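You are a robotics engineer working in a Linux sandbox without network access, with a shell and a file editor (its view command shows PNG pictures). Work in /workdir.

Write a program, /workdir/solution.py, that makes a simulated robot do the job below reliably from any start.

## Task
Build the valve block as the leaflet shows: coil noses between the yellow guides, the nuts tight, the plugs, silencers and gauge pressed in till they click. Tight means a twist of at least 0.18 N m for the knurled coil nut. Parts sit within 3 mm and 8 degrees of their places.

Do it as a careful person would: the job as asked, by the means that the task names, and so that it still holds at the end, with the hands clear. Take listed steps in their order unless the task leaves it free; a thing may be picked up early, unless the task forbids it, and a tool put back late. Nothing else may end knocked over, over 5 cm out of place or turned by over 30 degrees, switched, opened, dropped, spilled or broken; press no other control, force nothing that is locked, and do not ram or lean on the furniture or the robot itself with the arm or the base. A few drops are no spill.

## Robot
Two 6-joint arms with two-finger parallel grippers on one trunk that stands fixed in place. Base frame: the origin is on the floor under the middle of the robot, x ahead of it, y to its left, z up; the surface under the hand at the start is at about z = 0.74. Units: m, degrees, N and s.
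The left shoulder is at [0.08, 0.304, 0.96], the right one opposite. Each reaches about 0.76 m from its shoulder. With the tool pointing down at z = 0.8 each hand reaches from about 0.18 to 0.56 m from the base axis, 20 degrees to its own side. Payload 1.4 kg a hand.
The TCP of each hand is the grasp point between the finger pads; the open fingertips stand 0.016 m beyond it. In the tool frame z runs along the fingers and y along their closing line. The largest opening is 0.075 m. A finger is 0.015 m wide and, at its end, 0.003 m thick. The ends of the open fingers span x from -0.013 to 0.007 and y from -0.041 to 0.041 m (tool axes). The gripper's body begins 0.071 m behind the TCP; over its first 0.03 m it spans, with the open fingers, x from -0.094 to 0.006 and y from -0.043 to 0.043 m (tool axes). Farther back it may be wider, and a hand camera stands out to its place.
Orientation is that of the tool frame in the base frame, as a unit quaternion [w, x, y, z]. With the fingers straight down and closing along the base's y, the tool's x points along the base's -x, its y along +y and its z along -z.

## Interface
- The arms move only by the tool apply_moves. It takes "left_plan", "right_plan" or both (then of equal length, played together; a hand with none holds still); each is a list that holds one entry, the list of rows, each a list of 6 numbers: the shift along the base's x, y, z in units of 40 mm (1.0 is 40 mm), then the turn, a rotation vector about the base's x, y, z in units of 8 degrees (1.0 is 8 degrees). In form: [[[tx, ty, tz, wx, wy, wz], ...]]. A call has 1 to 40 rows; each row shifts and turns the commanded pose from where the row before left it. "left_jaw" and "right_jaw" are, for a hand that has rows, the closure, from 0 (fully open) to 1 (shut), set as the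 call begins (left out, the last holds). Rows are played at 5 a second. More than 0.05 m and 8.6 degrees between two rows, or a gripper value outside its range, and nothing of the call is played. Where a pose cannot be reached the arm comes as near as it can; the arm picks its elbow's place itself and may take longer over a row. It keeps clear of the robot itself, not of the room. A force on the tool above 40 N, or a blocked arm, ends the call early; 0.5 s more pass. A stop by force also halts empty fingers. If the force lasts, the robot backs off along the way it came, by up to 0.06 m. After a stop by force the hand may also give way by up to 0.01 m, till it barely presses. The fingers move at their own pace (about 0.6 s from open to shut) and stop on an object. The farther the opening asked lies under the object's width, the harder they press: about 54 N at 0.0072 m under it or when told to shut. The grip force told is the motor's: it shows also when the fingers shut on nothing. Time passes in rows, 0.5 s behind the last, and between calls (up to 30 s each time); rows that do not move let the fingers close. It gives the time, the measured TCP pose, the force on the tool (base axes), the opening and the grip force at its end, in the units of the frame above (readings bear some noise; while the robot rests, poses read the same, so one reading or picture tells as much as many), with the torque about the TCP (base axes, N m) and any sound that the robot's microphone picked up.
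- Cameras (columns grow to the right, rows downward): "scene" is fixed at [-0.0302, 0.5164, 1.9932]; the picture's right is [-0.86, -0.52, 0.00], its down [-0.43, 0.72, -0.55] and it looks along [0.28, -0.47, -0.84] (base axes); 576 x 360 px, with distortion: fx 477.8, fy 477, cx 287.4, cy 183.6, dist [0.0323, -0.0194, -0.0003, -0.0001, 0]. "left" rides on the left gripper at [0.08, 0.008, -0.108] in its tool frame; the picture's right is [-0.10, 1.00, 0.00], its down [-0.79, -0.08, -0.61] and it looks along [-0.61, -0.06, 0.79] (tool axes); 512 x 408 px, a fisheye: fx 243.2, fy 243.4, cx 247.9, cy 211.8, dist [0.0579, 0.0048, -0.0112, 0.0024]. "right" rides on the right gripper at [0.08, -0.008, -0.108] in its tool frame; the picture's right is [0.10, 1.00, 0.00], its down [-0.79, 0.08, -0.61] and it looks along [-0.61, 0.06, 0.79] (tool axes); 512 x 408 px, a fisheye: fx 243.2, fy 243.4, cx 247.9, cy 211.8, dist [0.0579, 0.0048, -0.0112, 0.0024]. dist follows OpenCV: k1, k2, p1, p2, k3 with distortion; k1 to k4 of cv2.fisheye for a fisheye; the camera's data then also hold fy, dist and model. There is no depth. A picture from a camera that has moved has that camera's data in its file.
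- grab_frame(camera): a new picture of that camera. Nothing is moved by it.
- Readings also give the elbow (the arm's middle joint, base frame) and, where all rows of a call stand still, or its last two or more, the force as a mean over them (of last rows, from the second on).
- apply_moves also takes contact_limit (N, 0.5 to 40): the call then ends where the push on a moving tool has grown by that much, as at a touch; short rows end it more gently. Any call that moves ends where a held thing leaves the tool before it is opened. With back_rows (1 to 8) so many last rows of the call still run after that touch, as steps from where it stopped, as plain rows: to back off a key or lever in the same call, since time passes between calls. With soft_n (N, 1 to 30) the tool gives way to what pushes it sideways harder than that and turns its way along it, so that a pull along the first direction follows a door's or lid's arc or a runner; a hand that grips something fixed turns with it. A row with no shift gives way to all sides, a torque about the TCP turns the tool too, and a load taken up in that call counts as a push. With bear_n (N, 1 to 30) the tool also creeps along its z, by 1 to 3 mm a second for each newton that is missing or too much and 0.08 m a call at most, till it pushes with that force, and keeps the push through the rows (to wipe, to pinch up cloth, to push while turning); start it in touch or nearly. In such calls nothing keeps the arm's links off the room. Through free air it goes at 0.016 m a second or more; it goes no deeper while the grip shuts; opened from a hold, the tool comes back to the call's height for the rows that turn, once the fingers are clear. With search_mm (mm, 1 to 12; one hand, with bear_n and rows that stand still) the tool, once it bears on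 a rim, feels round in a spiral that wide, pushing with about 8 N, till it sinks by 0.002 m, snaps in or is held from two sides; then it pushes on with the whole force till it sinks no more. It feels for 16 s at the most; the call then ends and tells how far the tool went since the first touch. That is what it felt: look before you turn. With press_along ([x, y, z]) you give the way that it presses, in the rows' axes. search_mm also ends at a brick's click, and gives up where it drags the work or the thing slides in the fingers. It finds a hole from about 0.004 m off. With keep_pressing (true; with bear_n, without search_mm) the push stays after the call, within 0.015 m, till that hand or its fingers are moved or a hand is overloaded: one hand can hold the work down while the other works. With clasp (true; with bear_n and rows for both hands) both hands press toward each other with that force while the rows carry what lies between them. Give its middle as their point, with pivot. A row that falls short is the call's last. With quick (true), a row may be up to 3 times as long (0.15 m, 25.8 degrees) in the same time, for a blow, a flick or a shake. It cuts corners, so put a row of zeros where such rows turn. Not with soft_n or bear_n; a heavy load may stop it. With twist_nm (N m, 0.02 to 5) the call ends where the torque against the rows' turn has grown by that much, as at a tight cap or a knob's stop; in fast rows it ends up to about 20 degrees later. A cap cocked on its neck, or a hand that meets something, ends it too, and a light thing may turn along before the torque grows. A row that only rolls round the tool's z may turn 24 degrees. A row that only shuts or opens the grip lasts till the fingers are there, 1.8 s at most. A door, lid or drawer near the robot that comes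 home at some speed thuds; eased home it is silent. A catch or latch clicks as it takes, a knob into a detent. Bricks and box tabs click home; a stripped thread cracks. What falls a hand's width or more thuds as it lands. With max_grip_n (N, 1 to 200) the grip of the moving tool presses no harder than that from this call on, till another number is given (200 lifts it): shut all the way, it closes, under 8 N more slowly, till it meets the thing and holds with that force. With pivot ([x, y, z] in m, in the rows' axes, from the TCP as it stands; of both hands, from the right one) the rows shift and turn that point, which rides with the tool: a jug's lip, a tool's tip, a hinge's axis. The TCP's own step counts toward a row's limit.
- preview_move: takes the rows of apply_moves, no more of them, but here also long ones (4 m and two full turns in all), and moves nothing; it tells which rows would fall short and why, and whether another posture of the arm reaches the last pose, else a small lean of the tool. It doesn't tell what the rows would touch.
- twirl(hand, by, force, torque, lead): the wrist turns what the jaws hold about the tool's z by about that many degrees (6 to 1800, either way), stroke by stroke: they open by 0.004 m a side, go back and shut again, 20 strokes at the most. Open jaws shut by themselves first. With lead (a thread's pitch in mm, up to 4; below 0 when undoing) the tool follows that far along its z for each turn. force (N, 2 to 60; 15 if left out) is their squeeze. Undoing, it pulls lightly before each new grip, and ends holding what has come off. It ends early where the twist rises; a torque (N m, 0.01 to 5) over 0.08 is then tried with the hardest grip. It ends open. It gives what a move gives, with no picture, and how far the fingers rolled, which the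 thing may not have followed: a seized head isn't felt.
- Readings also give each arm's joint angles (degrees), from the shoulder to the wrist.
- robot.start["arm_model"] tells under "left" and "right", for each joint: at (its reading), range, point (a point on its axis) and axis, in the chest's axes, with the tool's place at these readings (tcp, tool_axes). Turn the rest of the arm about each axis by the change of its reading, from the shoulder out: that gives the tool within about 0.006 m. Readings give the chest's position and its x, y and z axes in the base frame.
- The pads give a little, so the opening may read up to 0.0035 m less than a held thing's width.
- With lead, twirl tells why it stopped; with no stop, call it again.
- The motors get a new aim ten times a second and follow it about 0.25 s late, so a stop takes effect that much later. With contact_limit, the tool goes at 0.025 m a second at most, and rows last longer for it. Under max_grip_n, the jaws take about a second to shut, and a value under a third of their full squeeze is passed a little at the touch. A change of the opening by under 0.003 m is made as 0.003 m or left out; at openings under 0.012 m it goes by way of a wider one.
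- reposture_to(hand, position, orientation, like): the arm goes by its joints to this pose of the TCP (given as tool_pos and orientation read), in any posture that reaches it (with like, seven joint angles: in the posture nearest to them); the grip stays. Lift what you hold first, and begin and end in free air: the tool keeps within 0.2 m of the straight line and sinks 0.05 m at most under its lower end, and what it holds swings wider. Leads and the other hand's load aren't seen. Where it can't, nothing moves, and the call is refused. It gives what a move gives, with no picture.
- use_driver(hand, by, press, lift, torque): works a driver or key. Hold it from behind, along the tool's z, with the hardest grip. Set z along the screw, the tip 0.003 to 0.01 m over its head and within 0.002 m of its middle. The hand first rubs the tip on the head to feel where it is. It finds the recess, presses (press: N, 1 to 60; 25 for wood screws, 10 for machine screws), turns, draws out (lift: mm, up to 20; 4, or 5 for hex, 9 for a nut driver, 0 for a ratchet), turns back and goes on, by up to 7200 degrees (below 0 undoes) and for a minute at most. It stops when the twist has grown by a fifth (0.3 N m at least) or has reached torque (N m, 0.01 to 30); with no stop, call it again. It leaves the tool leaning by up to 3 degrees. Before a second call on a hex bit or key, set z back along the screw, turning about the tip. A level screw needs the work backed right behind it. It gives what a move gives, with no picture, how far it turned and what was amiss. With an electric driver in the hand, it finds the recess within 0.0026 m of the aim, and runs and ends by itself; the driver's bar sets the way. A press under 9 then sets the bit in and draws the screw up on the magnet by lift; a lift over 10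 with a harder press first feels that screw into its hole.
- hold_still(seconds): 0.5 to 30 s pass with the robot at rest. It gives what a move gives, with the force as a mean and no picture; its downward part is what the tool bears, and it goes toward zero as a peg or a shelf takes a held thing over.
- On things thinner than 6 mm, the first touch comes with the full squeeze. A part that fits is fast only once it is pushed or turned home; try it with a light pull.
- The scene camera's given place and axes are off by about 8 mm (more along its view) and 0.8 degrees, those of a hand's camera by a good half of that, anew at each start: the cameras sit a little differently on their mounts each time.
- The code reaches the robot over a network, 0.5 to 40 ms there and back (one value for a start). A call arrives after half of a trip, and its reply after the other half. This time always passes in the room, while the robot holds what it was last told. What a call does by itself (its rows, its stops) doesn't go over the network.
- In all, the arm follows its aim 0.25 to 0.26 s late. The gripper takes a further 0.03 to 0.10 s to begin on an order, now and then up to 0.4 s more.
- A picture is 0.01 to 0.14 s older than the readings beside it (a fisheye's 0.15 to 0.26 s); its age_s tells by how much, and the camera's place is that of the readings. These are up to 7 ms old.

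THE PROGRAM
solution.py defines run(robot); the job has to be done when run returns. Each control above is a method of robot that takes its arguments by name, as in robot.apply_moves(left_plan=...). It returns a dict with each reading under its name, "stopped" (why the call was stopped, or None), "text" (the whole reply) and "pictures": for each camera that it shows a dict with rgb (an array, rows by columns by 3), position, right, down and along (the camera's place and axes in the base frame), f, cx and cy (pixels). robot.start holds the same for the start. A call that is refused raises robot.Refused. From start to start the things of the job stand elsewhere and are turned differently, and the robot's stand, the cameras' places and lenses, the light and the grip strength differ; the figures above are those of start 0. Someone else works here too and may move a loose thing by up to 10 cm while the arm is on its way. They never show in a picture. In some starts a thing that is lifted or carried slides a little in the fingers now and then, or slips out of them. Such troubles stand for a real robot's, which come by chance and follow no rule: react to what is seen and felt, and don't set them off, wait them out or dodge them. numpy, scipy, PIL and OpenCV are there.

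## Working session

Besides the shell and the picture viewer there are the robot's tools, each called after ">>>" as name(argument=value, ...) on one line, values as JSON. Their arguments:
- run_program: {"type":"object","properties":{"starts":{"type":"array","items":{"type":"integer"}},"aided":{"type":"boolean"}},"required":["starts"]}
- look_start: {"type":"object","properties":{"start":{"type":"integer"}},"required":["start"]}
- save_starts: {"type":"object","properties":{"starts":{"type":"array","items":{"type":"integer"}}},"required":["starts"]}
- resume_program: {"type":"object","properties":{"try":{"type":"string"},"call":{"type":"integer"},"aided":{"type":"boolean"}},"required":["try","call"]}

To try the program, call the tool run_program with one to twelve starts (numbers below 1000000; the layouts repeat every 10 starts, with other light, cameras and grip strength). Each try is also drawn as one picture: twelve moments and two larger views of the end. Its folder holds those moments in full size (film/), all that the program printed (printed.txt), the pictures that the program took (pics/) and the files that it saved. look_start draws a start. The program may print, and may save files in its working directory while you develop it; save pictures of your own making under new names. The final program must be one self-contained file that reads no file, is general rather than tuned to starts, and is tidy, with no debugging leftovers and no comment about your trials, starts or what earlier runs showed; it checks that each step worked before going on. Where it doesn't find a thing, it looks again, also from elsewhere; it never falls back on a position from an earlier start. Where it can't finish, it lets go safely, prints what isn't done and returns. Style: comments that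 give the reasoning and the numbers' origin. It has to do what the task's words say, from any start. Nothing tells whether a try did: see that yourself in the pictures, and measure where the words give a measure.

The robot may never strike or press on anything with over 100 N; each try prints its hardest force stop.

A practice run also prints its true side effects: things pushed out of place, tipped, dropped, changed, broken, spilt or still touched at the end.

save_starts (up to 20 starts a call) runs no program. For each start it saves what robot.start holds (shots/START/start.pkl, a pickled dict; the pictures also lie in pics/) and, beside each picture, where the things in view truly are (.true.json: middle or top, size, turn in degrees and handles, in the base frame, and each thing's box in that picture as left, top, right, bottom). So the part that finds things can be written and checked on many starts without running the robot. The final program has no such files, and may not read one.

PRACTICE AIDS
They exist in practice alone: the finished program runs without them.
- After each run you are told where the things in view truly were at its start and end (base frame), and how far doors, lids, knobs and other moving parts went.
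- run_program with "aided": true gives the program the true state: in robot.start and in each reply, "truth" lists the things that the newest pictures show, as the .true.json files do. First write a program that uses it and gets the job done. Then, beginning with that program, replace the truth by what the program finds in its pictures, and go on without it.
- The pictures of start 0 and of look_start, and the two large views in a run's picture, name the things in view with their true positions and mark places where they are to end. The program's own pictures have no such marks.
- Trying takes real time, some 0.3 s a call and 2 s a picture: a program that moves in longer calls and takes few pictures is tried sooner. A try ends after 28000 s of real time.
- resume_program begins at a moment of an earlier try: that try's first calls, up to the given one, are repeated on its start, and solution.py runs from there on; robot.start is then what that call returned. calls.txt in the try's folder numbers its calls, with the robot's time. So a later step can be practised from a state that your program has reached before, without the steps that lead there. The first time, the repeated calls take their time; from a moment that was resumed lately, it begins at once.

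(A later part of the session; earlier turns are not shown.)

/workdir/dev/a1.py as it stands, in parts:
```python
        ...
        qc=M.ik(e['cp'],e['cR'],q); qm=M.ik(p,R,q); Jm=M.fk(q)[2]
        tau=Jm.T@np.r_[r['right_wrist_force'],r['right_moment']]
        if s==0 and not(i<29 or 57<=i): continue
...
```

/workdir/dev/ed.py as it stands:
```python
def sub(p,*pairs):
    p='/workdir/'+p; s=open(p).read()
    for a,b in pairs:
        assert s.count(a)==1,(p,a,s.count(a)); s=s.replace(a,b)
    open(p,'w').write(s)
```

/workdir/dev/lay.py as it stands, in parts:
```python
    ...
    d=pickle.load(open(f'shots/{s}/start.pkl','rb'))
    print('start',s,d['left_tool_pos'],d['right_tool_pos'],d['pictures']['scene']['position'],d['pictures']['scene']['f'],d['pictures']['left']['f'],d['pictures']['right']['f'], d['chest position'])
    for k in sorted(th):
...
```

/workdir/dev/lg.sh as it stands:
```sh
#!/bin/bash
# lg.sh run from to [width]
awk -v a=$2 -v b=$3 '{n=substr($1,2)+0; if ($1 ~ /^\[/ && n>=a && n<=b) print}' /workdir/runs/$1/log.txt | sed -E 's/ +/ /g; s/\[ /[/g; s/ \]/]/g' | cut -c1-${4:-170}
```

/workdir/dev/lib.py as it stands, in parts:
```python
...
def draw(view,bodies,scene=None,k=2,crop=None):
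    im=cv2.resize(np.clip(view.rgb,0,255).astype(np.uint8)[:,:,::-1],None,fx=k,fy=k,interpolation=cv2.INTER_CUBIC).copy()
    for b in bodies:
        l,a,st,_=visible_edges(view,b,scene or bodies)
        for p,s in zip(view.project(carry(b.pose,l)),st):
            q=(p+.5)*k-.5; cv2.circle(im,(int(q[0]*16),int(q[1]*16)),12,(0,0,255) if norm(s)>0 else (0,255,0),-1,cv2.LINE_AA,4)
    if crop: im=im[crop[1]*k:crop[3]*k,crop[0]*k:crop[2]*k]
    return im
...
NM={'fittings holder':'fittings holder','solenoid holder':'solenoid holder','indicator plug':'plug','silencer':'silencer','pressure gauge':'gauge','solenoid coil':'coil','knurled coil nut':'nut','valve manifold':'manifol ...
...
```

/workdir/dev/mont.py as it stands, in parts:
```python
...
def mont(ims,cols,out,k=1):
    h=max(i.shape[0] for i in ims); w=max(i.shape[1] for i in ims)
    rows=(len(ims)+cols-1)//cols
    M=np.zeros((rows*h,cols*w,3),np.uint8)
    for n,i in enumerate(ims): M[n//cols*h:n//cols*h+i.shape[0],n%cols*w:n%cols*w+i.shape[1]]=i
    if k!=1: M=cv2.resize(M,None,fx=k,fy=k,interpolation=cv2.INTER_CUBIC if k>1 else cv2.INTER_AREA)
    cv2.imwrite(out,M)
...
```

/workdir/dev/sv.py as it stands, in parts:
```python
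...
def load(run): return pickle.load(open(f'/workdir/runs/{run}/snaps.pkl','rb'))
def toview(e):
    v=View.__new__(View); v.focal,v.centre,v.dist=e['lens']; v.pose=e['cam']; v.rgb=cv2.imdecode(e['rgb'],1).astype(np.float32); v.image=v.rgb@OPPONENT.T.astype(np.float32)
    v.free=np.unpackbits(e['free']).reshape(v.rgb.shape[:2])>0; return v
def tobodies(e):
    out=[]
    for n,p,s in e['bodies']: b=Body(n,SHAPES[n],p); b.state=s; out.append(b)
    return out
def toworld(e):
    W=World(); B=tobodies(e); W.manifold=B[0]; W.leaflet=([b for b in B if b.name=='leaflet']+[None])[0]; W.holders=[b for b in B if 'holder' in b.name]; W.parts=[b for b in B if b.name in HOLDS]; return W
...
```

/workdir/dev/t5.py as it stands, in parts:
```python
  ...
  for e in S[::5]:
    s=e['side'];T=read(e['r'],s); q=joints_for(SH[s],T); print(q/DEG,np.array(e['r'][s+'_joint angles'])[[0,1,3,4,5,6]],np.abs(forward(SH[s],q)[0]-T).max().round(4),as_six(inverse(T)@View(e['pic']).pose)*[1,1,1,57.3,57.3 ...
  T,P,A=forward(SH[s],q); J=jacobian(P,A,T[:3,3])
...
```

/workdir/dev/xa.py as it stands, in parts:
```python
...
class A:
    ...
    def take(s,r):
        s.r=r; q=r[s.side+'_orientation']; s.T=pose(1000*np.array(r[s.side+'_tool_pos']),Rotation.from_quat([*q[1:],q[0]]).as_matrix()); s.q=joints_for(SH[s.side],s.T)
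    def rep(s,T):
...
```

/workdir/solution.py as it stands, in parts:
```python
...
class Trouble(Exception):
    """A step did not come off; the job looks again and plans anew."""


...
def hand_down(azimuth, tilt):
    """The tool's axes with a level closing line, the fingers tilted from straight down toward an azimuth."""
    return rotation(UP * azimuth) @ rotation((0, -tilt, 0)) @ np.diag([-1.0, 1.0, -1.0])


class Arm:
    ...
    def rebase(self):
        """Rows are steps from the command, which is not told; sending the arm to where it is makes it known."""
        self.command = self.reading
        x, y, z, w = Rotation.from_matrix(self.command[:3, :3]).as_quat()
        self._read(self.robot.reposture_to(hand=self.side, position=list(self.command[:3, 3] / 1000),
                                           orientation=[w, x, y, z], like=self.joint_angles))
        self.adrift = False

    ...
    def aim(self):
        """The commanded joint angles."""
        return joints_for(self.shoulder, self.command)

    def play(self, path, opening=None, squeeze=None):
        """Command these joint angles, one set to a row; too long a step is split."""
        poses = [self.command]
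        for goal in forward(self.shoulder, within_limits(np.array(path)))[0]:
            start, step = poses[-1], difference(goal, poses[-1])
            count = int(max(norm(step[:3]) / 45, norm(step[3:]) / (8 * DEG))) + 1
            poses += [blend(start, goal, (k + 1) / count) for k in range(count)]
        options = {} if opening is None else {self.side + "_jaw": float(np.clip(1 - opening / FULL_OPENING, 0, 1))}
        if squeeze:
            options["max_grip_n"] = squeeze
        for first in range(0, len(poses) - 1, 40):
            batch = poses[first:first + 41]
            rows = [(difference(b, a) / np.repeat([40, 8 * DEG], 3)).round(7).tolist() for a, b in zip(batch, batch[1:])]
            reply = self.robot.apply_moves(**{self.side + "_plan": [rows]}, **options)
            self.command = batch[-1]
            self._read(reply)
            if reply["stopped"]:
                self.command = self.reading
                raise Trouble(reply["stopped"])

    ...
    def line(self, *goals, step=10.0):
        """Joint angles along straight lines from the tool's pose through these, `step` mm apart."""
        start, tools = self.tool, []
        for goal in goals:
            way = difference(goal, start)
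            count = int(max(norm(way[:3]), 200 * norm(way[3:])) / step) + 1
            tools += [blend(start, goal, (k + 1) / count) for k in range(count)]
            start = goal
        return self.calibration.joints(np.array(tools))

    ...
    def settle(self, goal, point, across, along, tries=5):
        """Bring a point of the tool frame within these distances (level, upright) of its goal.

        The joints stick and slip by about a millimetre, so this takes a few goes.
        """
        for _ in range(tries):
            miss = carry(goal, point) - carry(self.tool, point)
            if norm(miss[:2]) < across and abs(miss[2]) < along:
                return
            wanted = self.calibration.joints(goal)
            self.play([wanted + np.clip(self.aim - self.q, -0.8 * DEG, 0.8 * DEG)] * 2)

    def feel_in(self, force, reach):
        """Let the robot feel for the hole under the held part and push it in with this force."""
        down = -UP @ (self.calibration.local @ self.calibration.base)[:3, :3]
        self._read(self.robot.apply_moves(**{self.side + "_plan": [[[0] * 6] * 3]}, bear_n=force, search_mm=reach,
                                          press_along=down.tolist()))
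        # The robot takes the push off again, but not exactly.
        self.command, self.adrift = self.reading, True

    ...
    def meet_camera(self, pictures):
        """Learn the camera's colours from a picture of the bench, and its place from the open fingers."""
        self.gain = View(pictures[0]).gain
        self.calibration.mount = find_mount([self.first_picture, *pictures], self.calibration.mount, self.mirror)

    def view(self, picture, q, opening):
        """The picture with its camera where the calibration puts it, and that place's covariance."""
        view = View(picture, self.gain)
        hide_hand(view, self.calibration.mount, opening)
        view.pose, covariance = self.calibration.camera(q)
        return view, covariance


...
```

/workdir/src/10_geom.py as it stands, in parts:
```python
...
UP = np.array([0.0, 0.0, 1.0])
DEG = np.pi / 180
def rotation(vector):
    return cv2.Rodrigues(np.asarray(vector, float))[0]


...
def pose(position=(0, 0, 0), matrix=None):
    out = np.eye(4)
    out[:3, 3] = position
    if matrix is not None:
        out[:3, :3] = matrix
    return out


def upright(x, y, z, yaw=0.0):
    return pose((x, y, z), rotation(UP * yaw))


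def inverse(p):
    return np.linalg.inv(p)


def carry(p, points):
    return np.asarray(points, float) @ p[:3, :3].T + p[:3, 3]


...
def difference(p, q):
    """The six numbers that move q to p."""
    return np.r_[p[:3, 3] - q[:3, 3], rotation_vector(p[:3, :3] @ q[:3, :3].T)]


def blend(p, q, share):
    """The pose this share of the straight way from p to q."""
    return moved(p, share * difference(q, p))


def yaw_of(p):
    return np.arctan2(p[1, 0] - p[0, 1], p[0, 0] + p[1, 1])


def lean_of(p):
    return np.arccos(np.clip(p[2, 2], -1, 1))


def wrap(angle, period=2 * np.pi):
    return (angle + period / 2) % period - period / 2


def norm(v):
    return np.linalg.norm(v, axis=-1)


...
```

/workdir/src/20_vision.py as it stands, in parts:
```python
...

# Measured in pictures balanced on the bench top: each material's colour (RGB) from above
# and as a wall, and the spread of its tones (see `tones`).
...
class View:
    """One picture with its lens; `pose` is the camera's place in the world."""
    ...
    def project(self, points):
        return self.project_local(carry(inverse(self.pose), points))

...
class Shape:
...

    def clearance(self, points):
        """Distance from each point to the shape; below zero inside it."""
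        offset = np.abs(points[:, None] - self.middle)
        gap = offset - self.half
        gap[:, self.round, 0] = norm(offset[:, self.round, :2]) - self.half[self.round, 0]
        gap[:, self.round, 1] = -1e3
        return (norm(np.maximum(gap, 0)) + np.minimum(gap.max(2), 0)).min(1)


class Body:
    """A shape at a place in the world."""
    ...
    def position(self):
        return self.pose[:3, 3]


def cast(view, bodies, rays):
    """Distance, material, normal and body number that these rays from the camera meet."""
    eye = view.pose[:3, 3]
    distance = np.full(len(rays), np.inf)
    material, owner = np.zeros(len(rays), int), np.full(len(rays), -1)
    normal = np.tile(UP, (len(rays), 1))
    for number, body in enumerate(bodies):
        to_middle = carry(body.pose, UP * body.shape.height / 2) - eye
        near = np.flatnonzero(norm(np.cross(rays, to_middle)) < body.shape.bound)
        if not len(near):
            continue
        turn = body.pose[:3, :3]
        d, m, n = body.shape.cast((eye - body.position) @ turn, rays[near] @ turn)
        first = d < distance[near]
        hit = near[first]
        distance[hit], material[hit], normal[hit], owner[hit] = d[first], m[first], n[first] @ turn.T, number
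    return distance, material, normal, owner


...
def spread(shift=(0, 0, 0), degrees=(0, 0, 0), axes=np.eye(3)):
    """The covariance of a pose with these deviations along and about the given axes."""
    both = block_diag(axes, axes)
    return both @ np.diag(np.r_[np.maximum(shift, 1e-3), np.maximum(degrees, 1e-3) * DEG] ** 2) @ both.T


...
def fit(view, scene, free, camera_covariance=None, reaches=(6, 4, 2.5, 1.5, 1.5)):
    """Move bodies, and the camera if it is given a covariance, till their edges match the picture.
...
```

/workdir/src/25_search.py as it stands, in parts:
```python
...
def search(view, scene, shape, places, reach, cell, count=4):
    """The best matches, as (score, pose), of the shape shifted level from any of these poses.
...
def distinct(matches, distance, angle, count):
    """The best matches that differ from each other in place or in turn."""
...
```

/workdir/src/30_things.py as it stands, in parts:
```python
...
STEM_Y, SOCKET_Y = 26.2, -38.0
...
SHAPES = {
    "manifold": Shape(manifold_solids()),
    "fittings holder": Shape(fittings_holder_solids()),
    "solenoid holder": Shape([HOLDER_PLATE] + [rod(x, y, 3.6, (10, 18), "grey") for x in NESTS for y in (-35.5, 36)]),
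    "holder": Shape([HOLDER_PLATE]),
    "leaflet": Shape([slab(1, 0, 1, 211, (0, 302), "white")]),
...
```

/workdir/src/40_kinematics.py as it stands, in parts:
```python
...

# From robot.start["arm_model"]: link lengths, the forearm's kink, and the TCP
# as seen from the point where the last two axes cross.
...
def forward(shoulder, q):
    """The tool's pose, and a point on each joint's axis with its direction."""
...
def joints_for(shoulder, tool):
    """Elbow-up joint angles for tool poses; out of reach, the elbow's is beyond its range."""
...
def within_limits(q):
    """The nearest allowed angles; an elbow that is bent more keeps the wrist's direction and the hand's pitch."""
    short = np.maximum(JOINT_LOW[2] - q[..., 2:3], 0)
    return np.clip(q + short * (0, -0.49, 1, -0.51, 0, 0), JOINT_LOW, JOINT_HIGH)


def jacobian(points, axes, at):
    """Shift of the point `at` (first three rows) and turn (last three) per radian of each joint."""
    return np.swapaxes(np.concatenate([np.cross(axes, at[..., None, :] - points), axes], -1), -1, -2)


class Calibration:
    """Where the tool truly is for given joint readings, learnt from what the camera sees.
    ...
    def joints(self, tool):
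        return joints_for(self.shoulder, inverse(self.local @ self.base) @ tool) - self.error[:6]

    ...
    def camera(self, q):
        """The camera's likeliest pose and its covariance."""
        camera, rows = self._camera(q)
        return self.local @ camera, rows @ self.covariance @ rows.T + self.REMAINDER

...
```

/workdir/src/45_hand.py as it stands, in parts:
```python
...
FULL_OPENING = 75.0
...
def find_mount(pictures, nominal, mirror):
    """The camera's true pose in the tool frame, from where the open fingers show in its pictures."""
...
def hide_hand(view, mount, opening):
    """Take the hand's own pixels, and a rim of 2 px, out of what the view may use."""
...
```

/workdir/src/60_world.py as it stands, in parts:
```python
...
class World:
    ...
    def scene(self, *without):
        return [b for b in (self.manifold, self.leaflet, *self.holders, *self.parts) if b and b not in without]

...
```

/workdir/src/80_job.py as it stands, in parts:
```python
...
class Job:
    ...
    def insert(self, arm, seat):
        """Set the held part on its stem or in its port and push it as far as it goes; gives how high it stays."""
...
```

```bash
cd /workdir/dev; cat > t24.py <<'E'
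from sv import *
import sys
HT=dict(plug=14,silencer=23,gauge=21,coil=15,nut=8)
def compare(run,only_held=True):
    S=load(run); M=None
    for e in S:
        man=[t for t in e['truth'] or [] if t['name']=='valve manifold']
        if man: M=upright(*(np.array(man[0]['centre'][:2])*1e3),740,man[0]['yaw']*DEG); break
    for e in S:
        B=tobodies(e); C=M@inverse(B[0].pose)
        for b in B:
            if b.state!='held' or not e['truth']: continue
            p=C@b.pose; c=carry(p,(0,-6.3*(b.name=='coil'),HT[b.name]))
            T=[t for t in e['truth'] if NM.get(t['name'])==b.name]
            if not T: continue
            t=min(T,key=lambda t:norm(np.array(t['centre'])*1e3-c)); d=c-np.array(t['centre'])*1e3
            tool=C@e['tool']; y=tool[:3,1]; ax=np.c_[np.cross(y,UP),y,UP]
            print(run[-2:],e['n'],b.name,'err(fwd,side,up)',(d@ax).round(1),'lean est',round(lean_of(p)/DEG,1),'true',t['tilt'],'tilt',round(np.degrees(np.arccos(-tool[2,2]))),'dist',round(norm(c[:2]-M[:2,3])))
if __name__=='__main__':
    for run in sys.argv[1:]: compare(run)
E
python3 t24.py 008_start10 008_start18 009_start12 010_start13 010_start15 010_start19 | awk '{k=$1" "$3; c[k]++; if (c[k]<=7) print}'
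```

```text
10 31 coil err(fwd,side,up) [4.1 0.  0.2] lean est 0.8 true 0 tilt 31 dist 254
10 33 coil err(fwd,side,up) [ 2.6 -0.5 -0.1] lean est 1.4 true 1 tilt 30 dist 60
10 35 coil err(fwd,side,up) [2.  0.  0.4] lean est 0.8 true 0 tilt 31 dist 63
10 41 coil err(fwd,side,up) [ 2.5 -0.2  0.7] lean est 0.3 true 1 tilt 32 dist 61
10 43 coil err(fwd,side,up) [ 2.4 -0.8  0.8] lean est 0.3 true 1 tilt 32 dist 61
10 48 coil err(fwd,side,up) [ 1.3 -0.7  0.9] lean est 0.5 true 1 tilt 32 dist 62
10 62 nut err(fwd,side,up) [-0.9  1.7 -0.9] lean est 5.0 true 6 tilt 7 dist 227
10 65 nut err(fwd,side,up) [ 1.3 -0.9 -1.3] lean est 2.2 true 2 tilt 11 dist 65
10 67 nut err(fwd,side,up) [ 1.4 -0.5 -1. ] lean est 1.1 true 4 tilt 9 dist 65
10 69 nut err(fwd,side,up) [ 2.  -0.4 -1.2] lean est 0.3 true 5 tilt 8 dist 64
10 71 nut err(fwd,side,up) [ 1.4 -0.2 -1.3] lean est 0.3 true 5 tilt 8 dist 64
10 74 nut err(fwd,side,up) [ 1.9 -0.1 -1.6] lean est 1.3 true 0 tilt 7 dist 64
10 99 plug err(fwd,side,up) [0.9 0.  0.5] lean est 0.3 true 0 tilt 16 dist 226
10 101 plug err(fwd,side,up) [1.7 0.6 0.6] lean est 0.3 true 0 tilt 16 dist 70
10 103 plug err(fwd,side,up) [1.5 0.2 0.5] lean est 1.1 true 0 tilt 16 dist 70
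10 106 plug err(fwd,side,up) [1.8 0.1 0.8] lean est 0.3 true 1 tilt 17 dist 69
12 30 plug err(fwd,side,up) [3.6 4.  0.5] lean est 2.7 true 2 tilt 11 dist 253
12 32 plug err(fwd,side,up) [ 2.1 -0.4 -0.6] lean est 1.0 true 1 tilt 9 dist 72
12 34 plug err(fwd,side,up) [ 2.3 -0.  -0.5] lean est 0.7 true 2 tilt 8 dist 72
12 42 plug err(fwd,side,up) [ 1.7 -0.3 -0.7] lean est 0.5 true 3 tilt 8 dist 70
12 52 plug err(fwd,side,up) [ 2.8 -0.1 -0.7] lean est 0.1 true 2 tilt 8 dist 69
12 54 plug err(fwd,side,up) [ 2.9 -0.1 -0.8] lean est 0.1 true 2 tilt 8 dist 69
12 57 plug err(fwd,side,up) [ 2.5 -0.6 -1.5] lean est 0.3 true 2 tilt 9 dist 68
12 111 silencer err(fwd,side,up) [ 5.1  0.7 -4.3] lean est 4.2 true 2 tilt 7 dist 161
12 113 silencer err(fwd,side,up) [ 3.9  0.5 -4.7] lean est 0.5 true 2 tilt 10 dist 116
12 115 silencer err(fwd,side,up) [ 4.   0.7 -5.2] lean est 0.5 true 2 tilt 11 dist 119
12 124 silencer err(fwd,side,up) [ 4.2  1.3 -4.6] lean est 0.2 true 2 tilt 11 dist 120
12 134 silencer err(fwd,side,up) [ 4.1  1.4 -5. ] lean est 0.4 true 2 tilt 11 dist 120
12 136 silencer err(fwd,side,up) [ 4.1  1.3 -5.1] lean est 0.4 true 2 tilt 11 dist 120
12 139 silencer err(fwd,side,up) [ 4.1  1.4 -5.2] lean est 0.3 true 2 tilt 11 dist 120
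13 28 plug err(fwd,side,up) [-1.2 -1.4  2.2] lean est 1.1 true 1 tilt 39 dist 334
13 30 plug err(fwd,side,up) [2.7 3.7 1.9] lean est 0.6 true 0 tilt 40 dist 69
13 32 plug err(fwd,side,up) [1.8 3.3 1.6] lean est 0.1 true 0 tilt 40 dist 69
13 38 plug err(fwd,side,up) [-0.4  0.  -2.5] lean est 2.4 true 1 tilt 42 dist 69
15 29 plug err(fwd,side,up) [3.1 2.7 0.3] lean est 1.1 true 1 tilt 40 dist 307
15 31 plug err(fwd,side,up) [ 3.7 -0.2  0.2] lean est 0.0 true 2 tilt 41 dist 69
15 33 plug err(fwd,side,up) [ 3.2 -0.  -0.3] lean est 0.2 true 2 tilt 41 dist 70
15 40 plug err(fwd,side,up) [-1.  -0.3 -2.4] lean est 1.4 true 3 tilt 42 dist 70
15 57 silencer err(fwd,side,up) [-3.5  1.8  0.1] lean est 0.6 true 1 tilt 4 dist 262
15 59 silencer err(fwd,side,up) [0.4 0.7 0.8] lean est 0.6 true 0 tilt 5 dist 118
15 61 silencer err(fwd,side,up) [ 0.3 -0.1  0.8] lean est 0.4 true 0 tilt 5 dist 118
15 65 silencer err(fwd,side,up) [0.7 0.  0.2] lean est 1.1 true 1 tilt 4 dist 118
15 78 gauge err(fwd,side,up) [-5.2  4.6  0.6] lean est 1.0 true 1 tilt 19 dist 382
15 80 gauge err(fwd,side,up) [1.1 0.9 3. ] lean est 0.5 true 0 tilt 19 dist 268
19 27 plug err(fwd,side,up) [ 0.5  0.1 -2.2] lean est 0.5 true 0 tilt 15 dist 249
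19 29 plug err(fwd,side,up) [ 3.4 -2.6  4.5] lean est 0.3 true 2 tilt 15 dist 70
19 31 plug err(fwd,side,up) [ 1.5 -0.6  0.3] lean est 0.7 true 2 tilt 14 dist 66
19 37 plug err(fwd,side,up) [1.  0.1 0.6] lean est 1.4 true 2 tilt 16 dist 71
```

```bash
cd /workdir/dev; grep FINAL ../runs/00[89]*/log.txt | cut -c1-140; cat > t25.py <<'E'
from sv import *
S=load('009_start12'); ims=[]
for n in (57,63,68,81,104,136):
    e=min(S,key=lambda e:abs(e['n']-n)); v=toview(e); B=tobodies(e); M=B[0]
    p=Body('plug',SHAPES['plug'],M.pose@upright(-58,SOCKET_Y,41))
    c=v.project(carry(p.pose,UP*10)).astype(int); print(n,c,carry(inverse(p.pose),v.pose[:3,3]))
    x,y=np.clip(c[0],58,454),np.clip(c[1],55,350)
    v.rgb=255*(np.clip(v.rgb,0,255)/255)**0.7
    ims.append(draw(v,[M,p],[M,p],k=4,crop=(x-58,y-55,x+58,y+55)))
mont(ims,3,'/workdir/dev/m.png')
E
python3 t25.py
```

```text
../runs/008_start10/log.txt:[53 101] FINAL coil [-0.55  1.36 -0.77  0.11  0.43  0.29] 0.7153846153846154
../runs/008_start10/log.txt:[84 145] FINAL nut [ -0.02  -0.36   5.38   1.34  -0.42 -58.67] 0.76
../runs/009_start12/log.txt:[68 120] FINAL plug [-3.12 -0.17 -1.58  0.17  3.24  1.24] 0.8888888888888888
../runs/009_start12/log.txt:[102 192] FINAL plug [-1.73 -0.09 -0.12 -0.21  0.53  0.46] 0.9074074074074074
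../runs/009_start12/log.txt:[150 275] FINAL silencer [ 4.79  1.52 19.    0.21 -0.14  0.03] 0.1839080459770115
../runs/009_start16/log.txt:[65 118] FINAL plug [-1.45  0.05  5.5  -0.06  0.12  0.63] 0.1774193548387097
57 [235 185] [-97.23  -3.16 124.48]
63 [234 192] [-98.64  -3.22 116.32]
68 [237 164] [-101.86   -4.24  149.08]
81 [247  88] [-41.36  -2.75 130.48]
104 [387 -39] [ 12.46 -84.44 150.66]
136 [-9 19] [ 97.92 104.79 128.33]
```

View /workdir/dev/m.png

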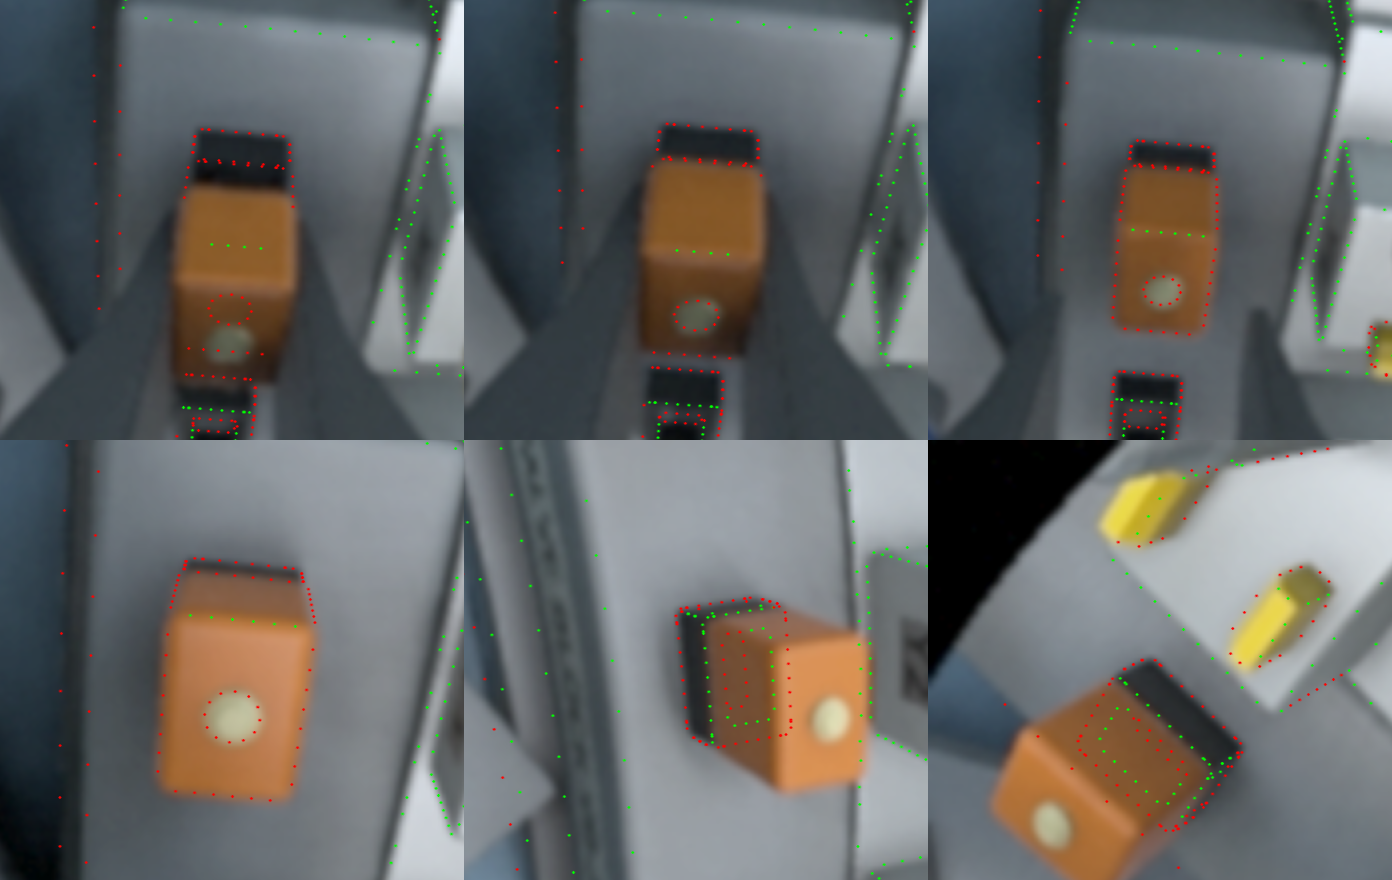

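```bash
cd /workdir
cat > /tmp/e1.py <<'E'
import sys; sys.path.insert(0,'/workdir/dev')
from ed import sub
sub('src/20_vision.py',
('''    def clearance(self, points):''','''    def depth(self, up):
        """How far the shape reaches below its origin when this direction of its own points up."""
        level = np.where(self.round, self.half[:, 0] * norm(up[:2]), self.half[:, :2] @ np.abs(up[:2]))
        return (level + self.half[:, 2] * abs(up[2]) - self.middle @ up).max()

    def clearance(self, points):'''),
('''        return self.pose[:3, 3]


def cast''','''        return self.pose[:3, 3]

    @property
    def middle(self):
        return carry(self.pose, UP * self.shape.height / 2)


def cast'''),
('''        to_middle = carry(body.pose, UP * body.shape.height / 2) - eye
        near = np.flatnonzero(norm(np.cross(rays, to_middle)) < body.shape.bound)''','''        near = np.flatnonzero(norm(np.cross(rays, body.middle - eye)) < body.shape.bound)'''))
E
python3 /tmp/e1.py
cat > src/50_arm.py <<'E'
# ---------------------------------------------------------------------------
# Moving an arm.  In plain rows the joints act as known springs, so a force can
# be set by where the command is put.
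# ---------------------------------------------------------------------------

class Trouble(Exception):
    """A step did not come off; the job looks again and plans anew."""


# N mm per rad, from the force read while a hand was led against the bench.
JOINT_STIFFNESS = np.array([80, 80, 80, 10, 10, 10]) * 1000.0
FULL_SQUEEZE = 200      # this number lifts the limit on the grip


def hand_down(azimuth, tilt):
    """The tool's axes with a level closing line, the fingers tilted from straight down toward an azimuth."""
    return rotation(UP * azimuth) @ rotation((0, -tilt, 0)) @ np.diag([-1.0, 1.0, -1.0])


class Arm:
    def __init__(self, robot, side):
        self.robot, self.side = robot, side
        self.mirror = 1 if side == "right" else -1
        model = robot.start["arm_model"][side]
        self.shoulder = 1000 * (np.array(robot.start["chest position"]) + (*model["point"][0][:2], model["point"][1][2]))
        self.held, self.grip = None, None      # the part in the fingers, and its pose in the tool frame
        self.gain, self.heard = None, ""
        self._read(robot.start)
        self.first_picture = robot.start["pictures"][side]
        self.calibration = Calibration(self.shoulder, inverse(self.reading) @ View(self.first_picture).pose)
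        self.rebase()

    def _call(self, control, **arguments):
        try:
            reply = control(**arguments)
        except self.robot.Refused as refusal:
            raise Trouble(f"refused: {refusal}") from None
        self._read(reply)
        return reply

    def _read(self, reply):
        w, x, y, z = reply[self.side + "_orientation"]
        self.reading = pose(1000 * np.array(reply[self.side + "_tool_pos"]), Rotation.from_quat([x, y, z, w]).as_matrix())
        self.q = joints_for(self.shoulder, self.reading)
        self.opening = 1000 * reply[self.side + "_width"]
        self.force = np.array(reply[self.side + "_wrist_force"])
        self.moment = np.array(reply[self.side + "_moment"])
        self.joint_angles = reply[self.side + "_joint angles"]
        self.heard += " ".join(line for line in reply["text"].splitlines() if line.startswith("heard"))
        if self.held:
            self.held.pose = self.tool @ self.grip

    def rebase(self):
        """Rows are steps from the command, which is not told; sending the arm to where it is makes it known."""
        self.command = self.reading
        x, y, z, w = Rotation.from_matrix(self.command[:3, :3]).as_quat()
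        self._call(self.robot.reposture_to, hand=self.side, position=list(self.command[:3, 3] / 1000),
                   orientation=[w, x, y, z], like=self.joint_angles)

    @property
    def tool(self):
        return self.calibration.tool(self.q)

    @property
    def aim(self):
        """The commanded joint angles."""
        return joints_for(self.shoulder, self.command)

    def play(self, path, opening=None, squeeze=None):
        """Command these joint angles, one set to a row; too long a step is split."""
        poses = [self.command]
        for goal in forward(self.shoulder, within_limits(np.array(path)))[0]:
            start, step = poses[-1], difference(goal, poses[-1])
            count = int(max(norm(step[:3]) / 45, norm(step[3:]) / (8.4 * DEG))) + 1
            poses += [blend(start, goal, (k + 1) / count) for k in range(count)]
        options = {} if opening is None else {self.side + "_jaw": float(np.clip(1 - opening / FULL_OPENING, 0, 1))}
        if squeeze:
            options["max_grip_n"] = squeeze
        for first in range(0, len(poses) - 1, 40):
            batch = poses[first:first + 41]
            rows = [(difference(b, a) / np.repeat([40, 8 * DEG], 3)).round(7).tolist() for a, b in zip(batch, batch[1:])]
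            stopped = self._call(self.robot.apply_moves, **{self.side + "_plan": [rows]}, **options)["stopped"]
            self.command = batch[-1]
            if stopped:
                self.rebase()
                raise Trouble(stopped)

    def set_opening(self, opening, squeeze=None):
        self.play([self.q], opening, squeeze)

    def line(self, *goals, step=10.0):
        """Joint angles along straight lines from the tool's pose through these, `step` mm apart."""
        start, tools = self.tool, []
        for goal in goals:
            way = difference(goal, start)
            count = int(max(norm(way[:3]), 200 * norm(way[3:])) / step) + 1
            tools += [blend(start, goal, (k + 1) / count) for k in range(count)]
            start = goal
        return self.calibration.joints(np.array(tools))

    def glide(self, *goals, step=10.0, opening=None):
        """Two still rows at the end let the arm come to rest before a picture is taken."""
        path = self.line(*goals, step=step)
        self.play([*path, path[-1], path[-1]], opening)

    def settle(self, goal, point, across, along, tries=4):
        """Bring a point of the tool frame within these distances (level, upright) of its goal.

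        The joints stick and slip by about a millimetre, so this takes a few goes.
        """
        for _ in range(tries):
            miss = carry(goal, point) - carry(self.tool, point)
            if norm(miss[:2]) < across and abs(miss[2]) < along:
                return
            wanted = self.calibration.joints(goal)
            self.play([wanted + np.clip(self.aim - self.q, -0.8 * DEG, 0.8 * DEG)] * 2)

    def bearing(self, q, force):
        """The command at which the held part's foot, at joint angles q, pushes down with this force."""
        tool, points, axes = forward(self.shoulder, q + self.calibration.error[:6])
        return q - force * jacobian(points, axes, carry(tool, self.grip[:3, 3]))[2] / JOINT_STIFFNESS

    def press(self, goal, force, step=2.0):
        """Lower the held part to this pose of the tool, push with a force, and ease off to 2 N.

        The joints that move it sideways keep their strain, so that they stay put.
        """
        path = self.line(goal, step=step) + np.clip(self.aim - self.q, -0.3 * DEG, 0.3 * DEG) * (1, 0, 0, 0, 1, 1)
        forces = [*np.linspace(0, force, int(force / 4) + 3)[1:], force, force, force, force / 2 + 1, 2, 2]
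        self.play([*path, *(self.bearing(path[-1], f) for f in forces)])

    def feel_in(self, force, reach):
        """Let the robot feel for the hole under the held part and push it in with this force."""
        down = -UP @ (self.calibration.local @ self.calibration.base)[:3, :3]
        self._call(self.robot.apply_moves, **{self.side + "_plan": [[[0] * 6] * 3]}, bear_n=force, search_mm=reach,
                   press_along=down.tolist())
        self.rebase()

    def picture(self):
        return self.robot.grab_frame(camera=self.side)["pictures"][self.side]

    def meet_camera(self, pictures):
        """Learn the camera's colours from a picture of the bench, and its place from the open fingers."""
        self.gain = View(pictures[0]).gain
        self.calibration.mount = find_mount([self.first_picture, *pictures], self.calibration.mount, self.mirror)

    def view(self, picture, q, opening):
        """The picture with its camera where the calibration puts it, and that place's covariance."""
        view = View(picture, self.gain)
        hide_hand(view, self.calibration.mount, opening)
        view.pose, covariance = self.calibration.camera(q)
        return view, covariance
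E
cd dev; python3 sv.py 010_start18 3 1 15 18 21 23 26; grep -n "stock" ../runs/010_start18/log.txt; ./lg.sh 010_start18 10 30 200
```

```text
8:[12 25] take_stock
25:[22 67] stock ['ma', 'le', 'so', 'fi', 'co', 'co', 'co', 'nu', 'nu', 'nu', 'pl', 'pl', 'pl', 'si', 'ga']
[10 22] play r 12 tool [419.4 -68. 1006.8] F [-1.2 -1.1 -0.3] lag [-0.17 0.19 0.09 0.09 -0.2 -0.27] w 75.1
[12 25] play r 12 tool [399.2 -300. 1003.8] F [2.4 -0.4 1.4] lag [-0.22 -0.13 -0.11 -0.12 0.49 -0.18] w 75.1
[12 25] take_stock
[12 25] look_at 230 0
[12 25] park right
[13 33] play r 22 tool [216.97 -519.43 987.34] F [0.7 -0.9 0.] lag [-0.06 -0.45 -0.19 0.06 -0.18 0.16] w 75.1
[14 37] play l 14 tool [478.96 69.55 872.05] F [-2.1 1.1 0.3] lag [-0.13 -0.13 0.63 -0.23 0.18 -0.08] w 75.1
[15 37] look [] tool [480.25 66.12 867.28] local [1.72 -0.99 -0.5 -0.19 -0.28 -0.36] 
[15 37] look_at 230 0
[15 37] park left
[16 48] play l 24 tool [329.23 300.01 988.54] F [1.2 0.2 0.6] lag [0.03 -0.19 -0.16 -0.05 -0.01 -0.11] w 75.1
[17 52] play r 18 tool [416.32 -394.87 874.18] F [-1.2 0.4 0.5] lag [0.28 0.7 -0.41 -0.19 -0.27 0.3] w 75.1
[18 52] look [] tool [416.39 -394.45 873.42] local [-0.11 -0.11 -0.31 0.06 -0.02 -0.07] 
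[18 52] look_at 230 45
[19 59] play r 9 tool [397.6 -411.99 870.79] F [1.3 -0.3 0.8] lag [0.12 -0.53 0.44 -0.27 0.22 0.11] w 75.1
[20 59] look ['pl', 'pl', 'pl', 'si', 'ga'] tool [398.06 -411.24 871.13] local [0.43 -0.41 0.03 0.05 0.08 0.04] 
[20 59] look_at 230 -45
[21 67] play r 14 tool [406.43 -415.14 871.78] F [-1.9 0.5 -0.4] lag [-0.31 -0.01 0.03 0.13 -0.01 -0.01] w 75.1
[22 67] look ['pl', 'pl', 'pl', 'si', 'ga'] tool [405.33 -415.57 870.99] local [-0.34 0.41 -0.46 0.03 -0.13 -0.01] 
[22 67] stock ['ma', 'le', 'so', 'fi', 'co', 'co', 'co', 'nu', 'nu', 'nu', 'pl', 'pl', 'pl', 'si', 'ga']
[22 67] fetch plug [480. -214. 781.]
[22 67] take right plug w15.4 tilt5 [403.28 -510.89 740.22]
[23 72] play r 8 tool [402. -509.49 813.95] F [-2.9 2. 0.6] lag [-0.06 0.01 -0.23 0.03 0.02 0.29] w 26.3
[24 72] look ['pl', 'pl', 'si'] tool [402. -509.49 813.95] local [-0.36 0.5 -0.68 -0.01 -0.14 -0.01] 
[25 74] play r 7 tool [403.47 -508.25 788.87] F [0.5 -0.6 0.1] lag [-0.04 0.63 -0.21 0.12 0. 0.2] w 26.3
[26 74] look ['pl', 'pl'] tool [403.47 -508.25 788.87] local [-0.41 0.52 -0.67 -0.01 -0.14 -0.01] 
[27 77] play r 6 tool [402.81 -508.61 770.94] F [-0.6 -0.2 1.] lag [-0. 0.21 -0.06 -0.07 0.02 -0.06] w 26.3
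[28 78] play r 1 tool [402.51 -508.61 770.8] F [-0.9 0.9 0.] lag [0. 0.11 -0.22 0.24 0.01 0.26] w 15.8
[29 80] play r 8 tool [397.28 -506.09 784.72] F [-0.1 -0.2 -5.2] lag [-0.01 -1.26 -1.12 1.28 0.42 0.1] w 15.7
[30 80] look ['pl'] tool [397.28 -506.09 784.72] local [-0.41 0.49 -0.69 -0.01 -0.14 -0.] grip [2.2 0.07 24.88 -179.61 0.05 8.48]
[30 80] insert right [480. -214. 781.]
[30 80] carry_to right [480. -214. 781.] 19
```

View /workdir/dev/m.png

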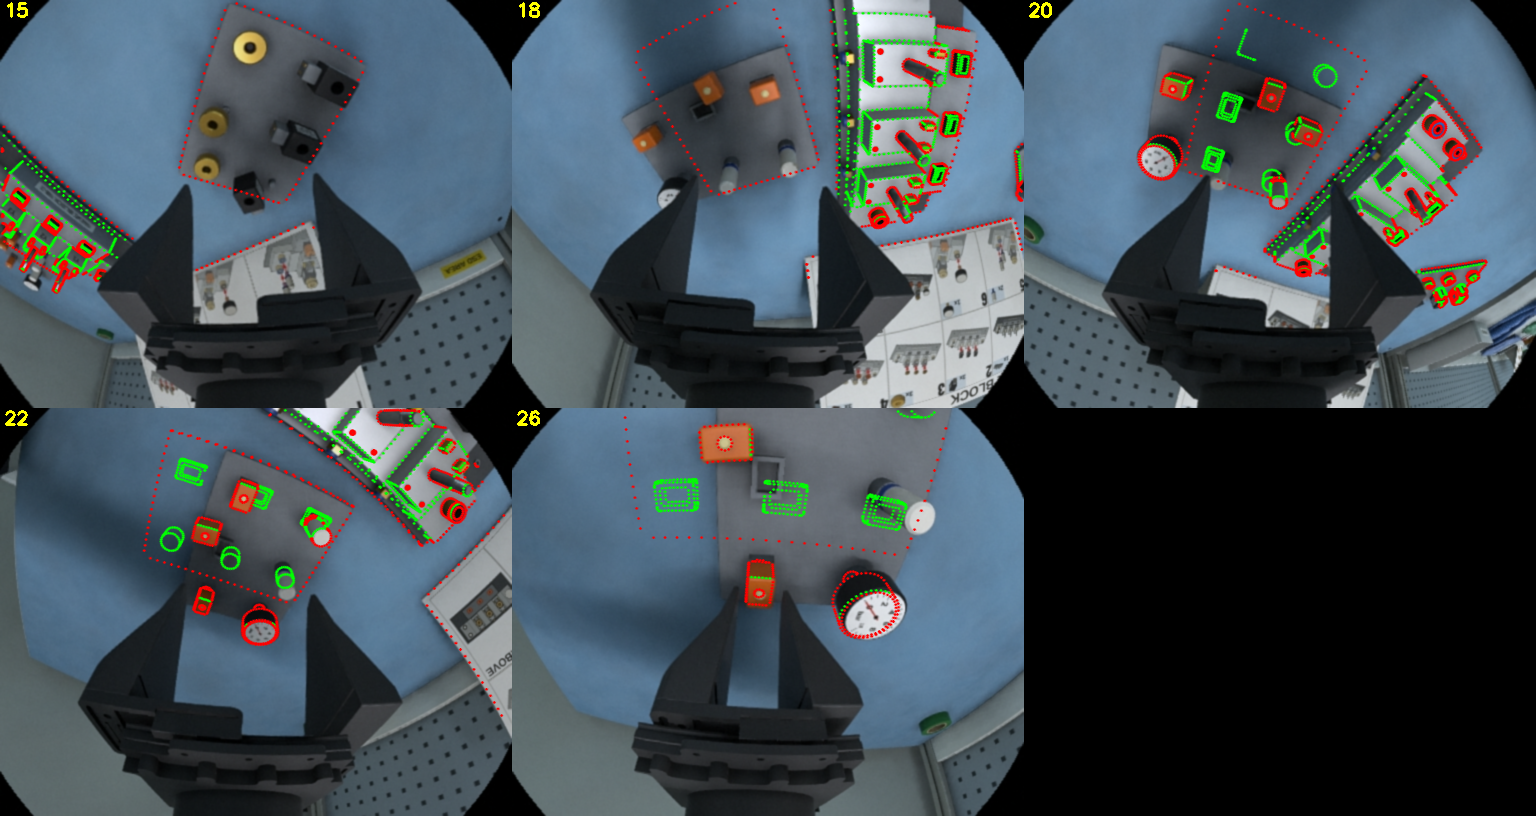

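```bash
cd /workdir/dev; cat > t26.py <<'E'
from sv import *
import json
for run in ['008_start10','008_start18','009_start12','009_start16','010_start13','010_start15','010_start18','010_start19']:
    S=load(run)
    for e in S[:3]:
        v=toview(e); W=toworld(e); W.parts=[]
        h=min(W.holders,key=lambda h:norm(h.position-v.pose[:3,3])); b=Body('holder',SHAPES['holder'],h.pose); W.holders=[x for x in W.holders if x is not h]
        m=search(v,W.scene(),b.shape,[h.pose@upright(0,0,0,a) for a in np.arange(0,180,7.5)*DEG],80,4)
        out=[]
        for sc,p in distinct(m,20,0.3,4):
            b.pose=p; sh,c,_=fit(v,W.scene()+[b],{b:spread((15,15,3),(1,1,5))},None,(4,3,2,1.5))
            d=inverse(h.pose)@b.pose; out.append(f'{sc:.0f} {sh[b]:.2f}/{c[b]} ({d[0,3]:.0f},{d[1,3]:.0f},{d[2,3]:.0f},{wrap(yaw_of(d),np.pi)/DEG:.0f})')
        print(run[-2:],e['n'],' | '.join(out))
E
OMP_NUM_THREADS=1 python3 t26.py
```

```text
10 15 37317 0.84/98 (2,1,2,0) | 29969 0.86/99 (2,1,2,-0) | 16593 0.08/87 (7,5,1,21) | 10767 0.06/105 (3,-5,-0,-29)
10 18 22735 0.77/103 (1,0,2,-0) | 17283 0.78/103 (1,0,2,-0) | 5390 0.08/100 (4,-7,-0,21) | 2159 0.10/105 (5,5,0,-30)
10 20 6072 0.81/105 (1,-1,0,0) | -1432 0.79/105 (1,-1,0,-0) | -8486 0.11/104 (6,9,-1,21) | -13882 0.04/99 (5,10,1,53)
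18 15 21211 0.82/78 (0,-0,2,-0) | 13582 0.82/78 (0,-0,2,-0) | 2397 0.09/74 (2,-2,0,17) | -2499 0.12/95 (-12,-7,1,46)
18 18 25507 0.77/100 (-0,-0,0,0) | 19174 0.77/100 (-0,0,0,-0) | 7178 0.12/78 (4,-2,-0,21) | 6207 0.33/64 (24,23,0,90)
18 20 2802 0.06/34 (-36,-23,0,-52) | 2638 0.04/28 (-48,-64,-0,45) | 2625 0.65/55 (-2,1,7,-1) | 2154 0.00/28 (-46,-36,0,-23)
12 15 32561 0.75/102 (5,0,7,-0) | 26592 0.24/105 (3,0,4,-3) | 16496 0.06/78 (7,0,-0,21) | 11027 0.08/105 (4,-9,-0,-31)
12 18 29101 0.66/102 (1,0,2,-0) | 22650 0.66/102 (1,0,2,-0) | 11414 0.10/102 (-1,-6,0,18) | 7305 0.45/98 (26,-24,0,90)
12 20 34753 0.63/54 (-0,-0,1,-0) | 34329 0.47/47 (-28,-0,0,-0) | 30872 0.50/46 (-32,-0,0,-0) | 25691 0.13/47 (-26,-6,1,19)
16 15 27799 0.69/121 (1,-0,3,-0) | 22034 0.76/119 (4,0,4,-0) | 8721 0.09/101 (3,4,1,19) | 3453 0.09/105 (4,-0,1,-32)
16 18 27609 0.71/102 (-0,0,1,-0) | 22183 0.73/102 (-0,0,1,-0) | 9530 0.06/100 (6,-4,0,21) | 5849 0.05/105 (2,2,-0,-28)
16 20 5221 0.76/95 (0,0,-1,-0) | 2029 0.61/79 (-24,24,-0,90) | -146 0.74/95 (-0,0,-1,-0) | -8028 0.10/92 (-5,5,-0,21)
13 15 35520 0.63/103 (-0,0,1,-0) | 29124 0.65/103 (0,0,1,-0) | 16999 0.16/101 (-1,-7,1,20) | 12119 0.11/105 (-2,-2,0,-27)
13 18 44359 0.79/105 (-0,0,1,-0) | 36005 0.81/105 (-0,0,1,-0) | 21318 0.10/105 (-0,-1,-0,23) | 20305 0.06/126 (-4,-1,-0,-31)
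13 21 32961 0.58/126 (-0,0,-0,-0) | 25241 0.41/126 (0,-3,-1,-2) | 13993 0.12/105 (0,10,1,21) | 12579 0.10/102 (-4,-0,1,-31)
15 15 37074 0.76/105 (0,0,1,0) | 29519 0.24/105 (0,-1,3,-5) | 17024 0.04/102 (4,0,-0,20) | 11327 0.08/103 (-6,-3,-0,-32)
15 18 17998 0.79/105 (-0,0,1,-0) | 11588 0.78/105 (-0,0,1,-0) | 3133 0.11/103 (-2,-4,-0,20) | -2249 0.11/97 (-12,-14,-1,45)
15 20 8121 0.71/78 (2,-0,1,0) | 2044 0.71/78 (2,-0,1,0) | -7935 0.09/102 (2,7,1,22) | -9150 0.10/98 (-2,11,-1,-32)
18 15 20930 0.83/78 (0,0,1,-0) | 13249 0.83/78 (0,0,1,-0) | 1940 0.12/74 (5,-4,-0,18) | -2186 0.07/45 (86,15,-0,14)
18 18 15441 0.79/97 (23,-24,0,-90) | -3166 0.04/102 (13,-19,-0,69) | -3179 0.10/94 (23,-19,0,-72) | -6934 0.07/103 (23,-22,0,34)
18 20 10630 0.81/103 (27,-24,-1,-90) | -3894 0.09/101 (36,-25,-0,-71) | -6056 0.06/94 (21,-21,1,29) | -6979 0.07/105 (18,-19,-0,70)
19 15 31540 0.90/105 (-0,0,1,0) | 24192 0.90/105 (-0,0,1,0) | 10012 0.08/105 (-4,2,0,22) | 8087 0.08/102 (-3,-0,0,-29)
19 18 21250 0.69/102 (0,0,0,-0) | 14818 0.70/102 (0,0,0,-0) | 5066 0.11/102 (0,-8,-1,22) | 2054 0.39/97 (24,-24,-0,-90)
19 20 14598 0.65/94 (0,-0,-1,-0) | 11288 0.44/79 (-24,24,-0,90) | 9464 0.56/95 (0,-0,-0,-0) | 3382 0.12/93 (-1,8,-1,23)
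```

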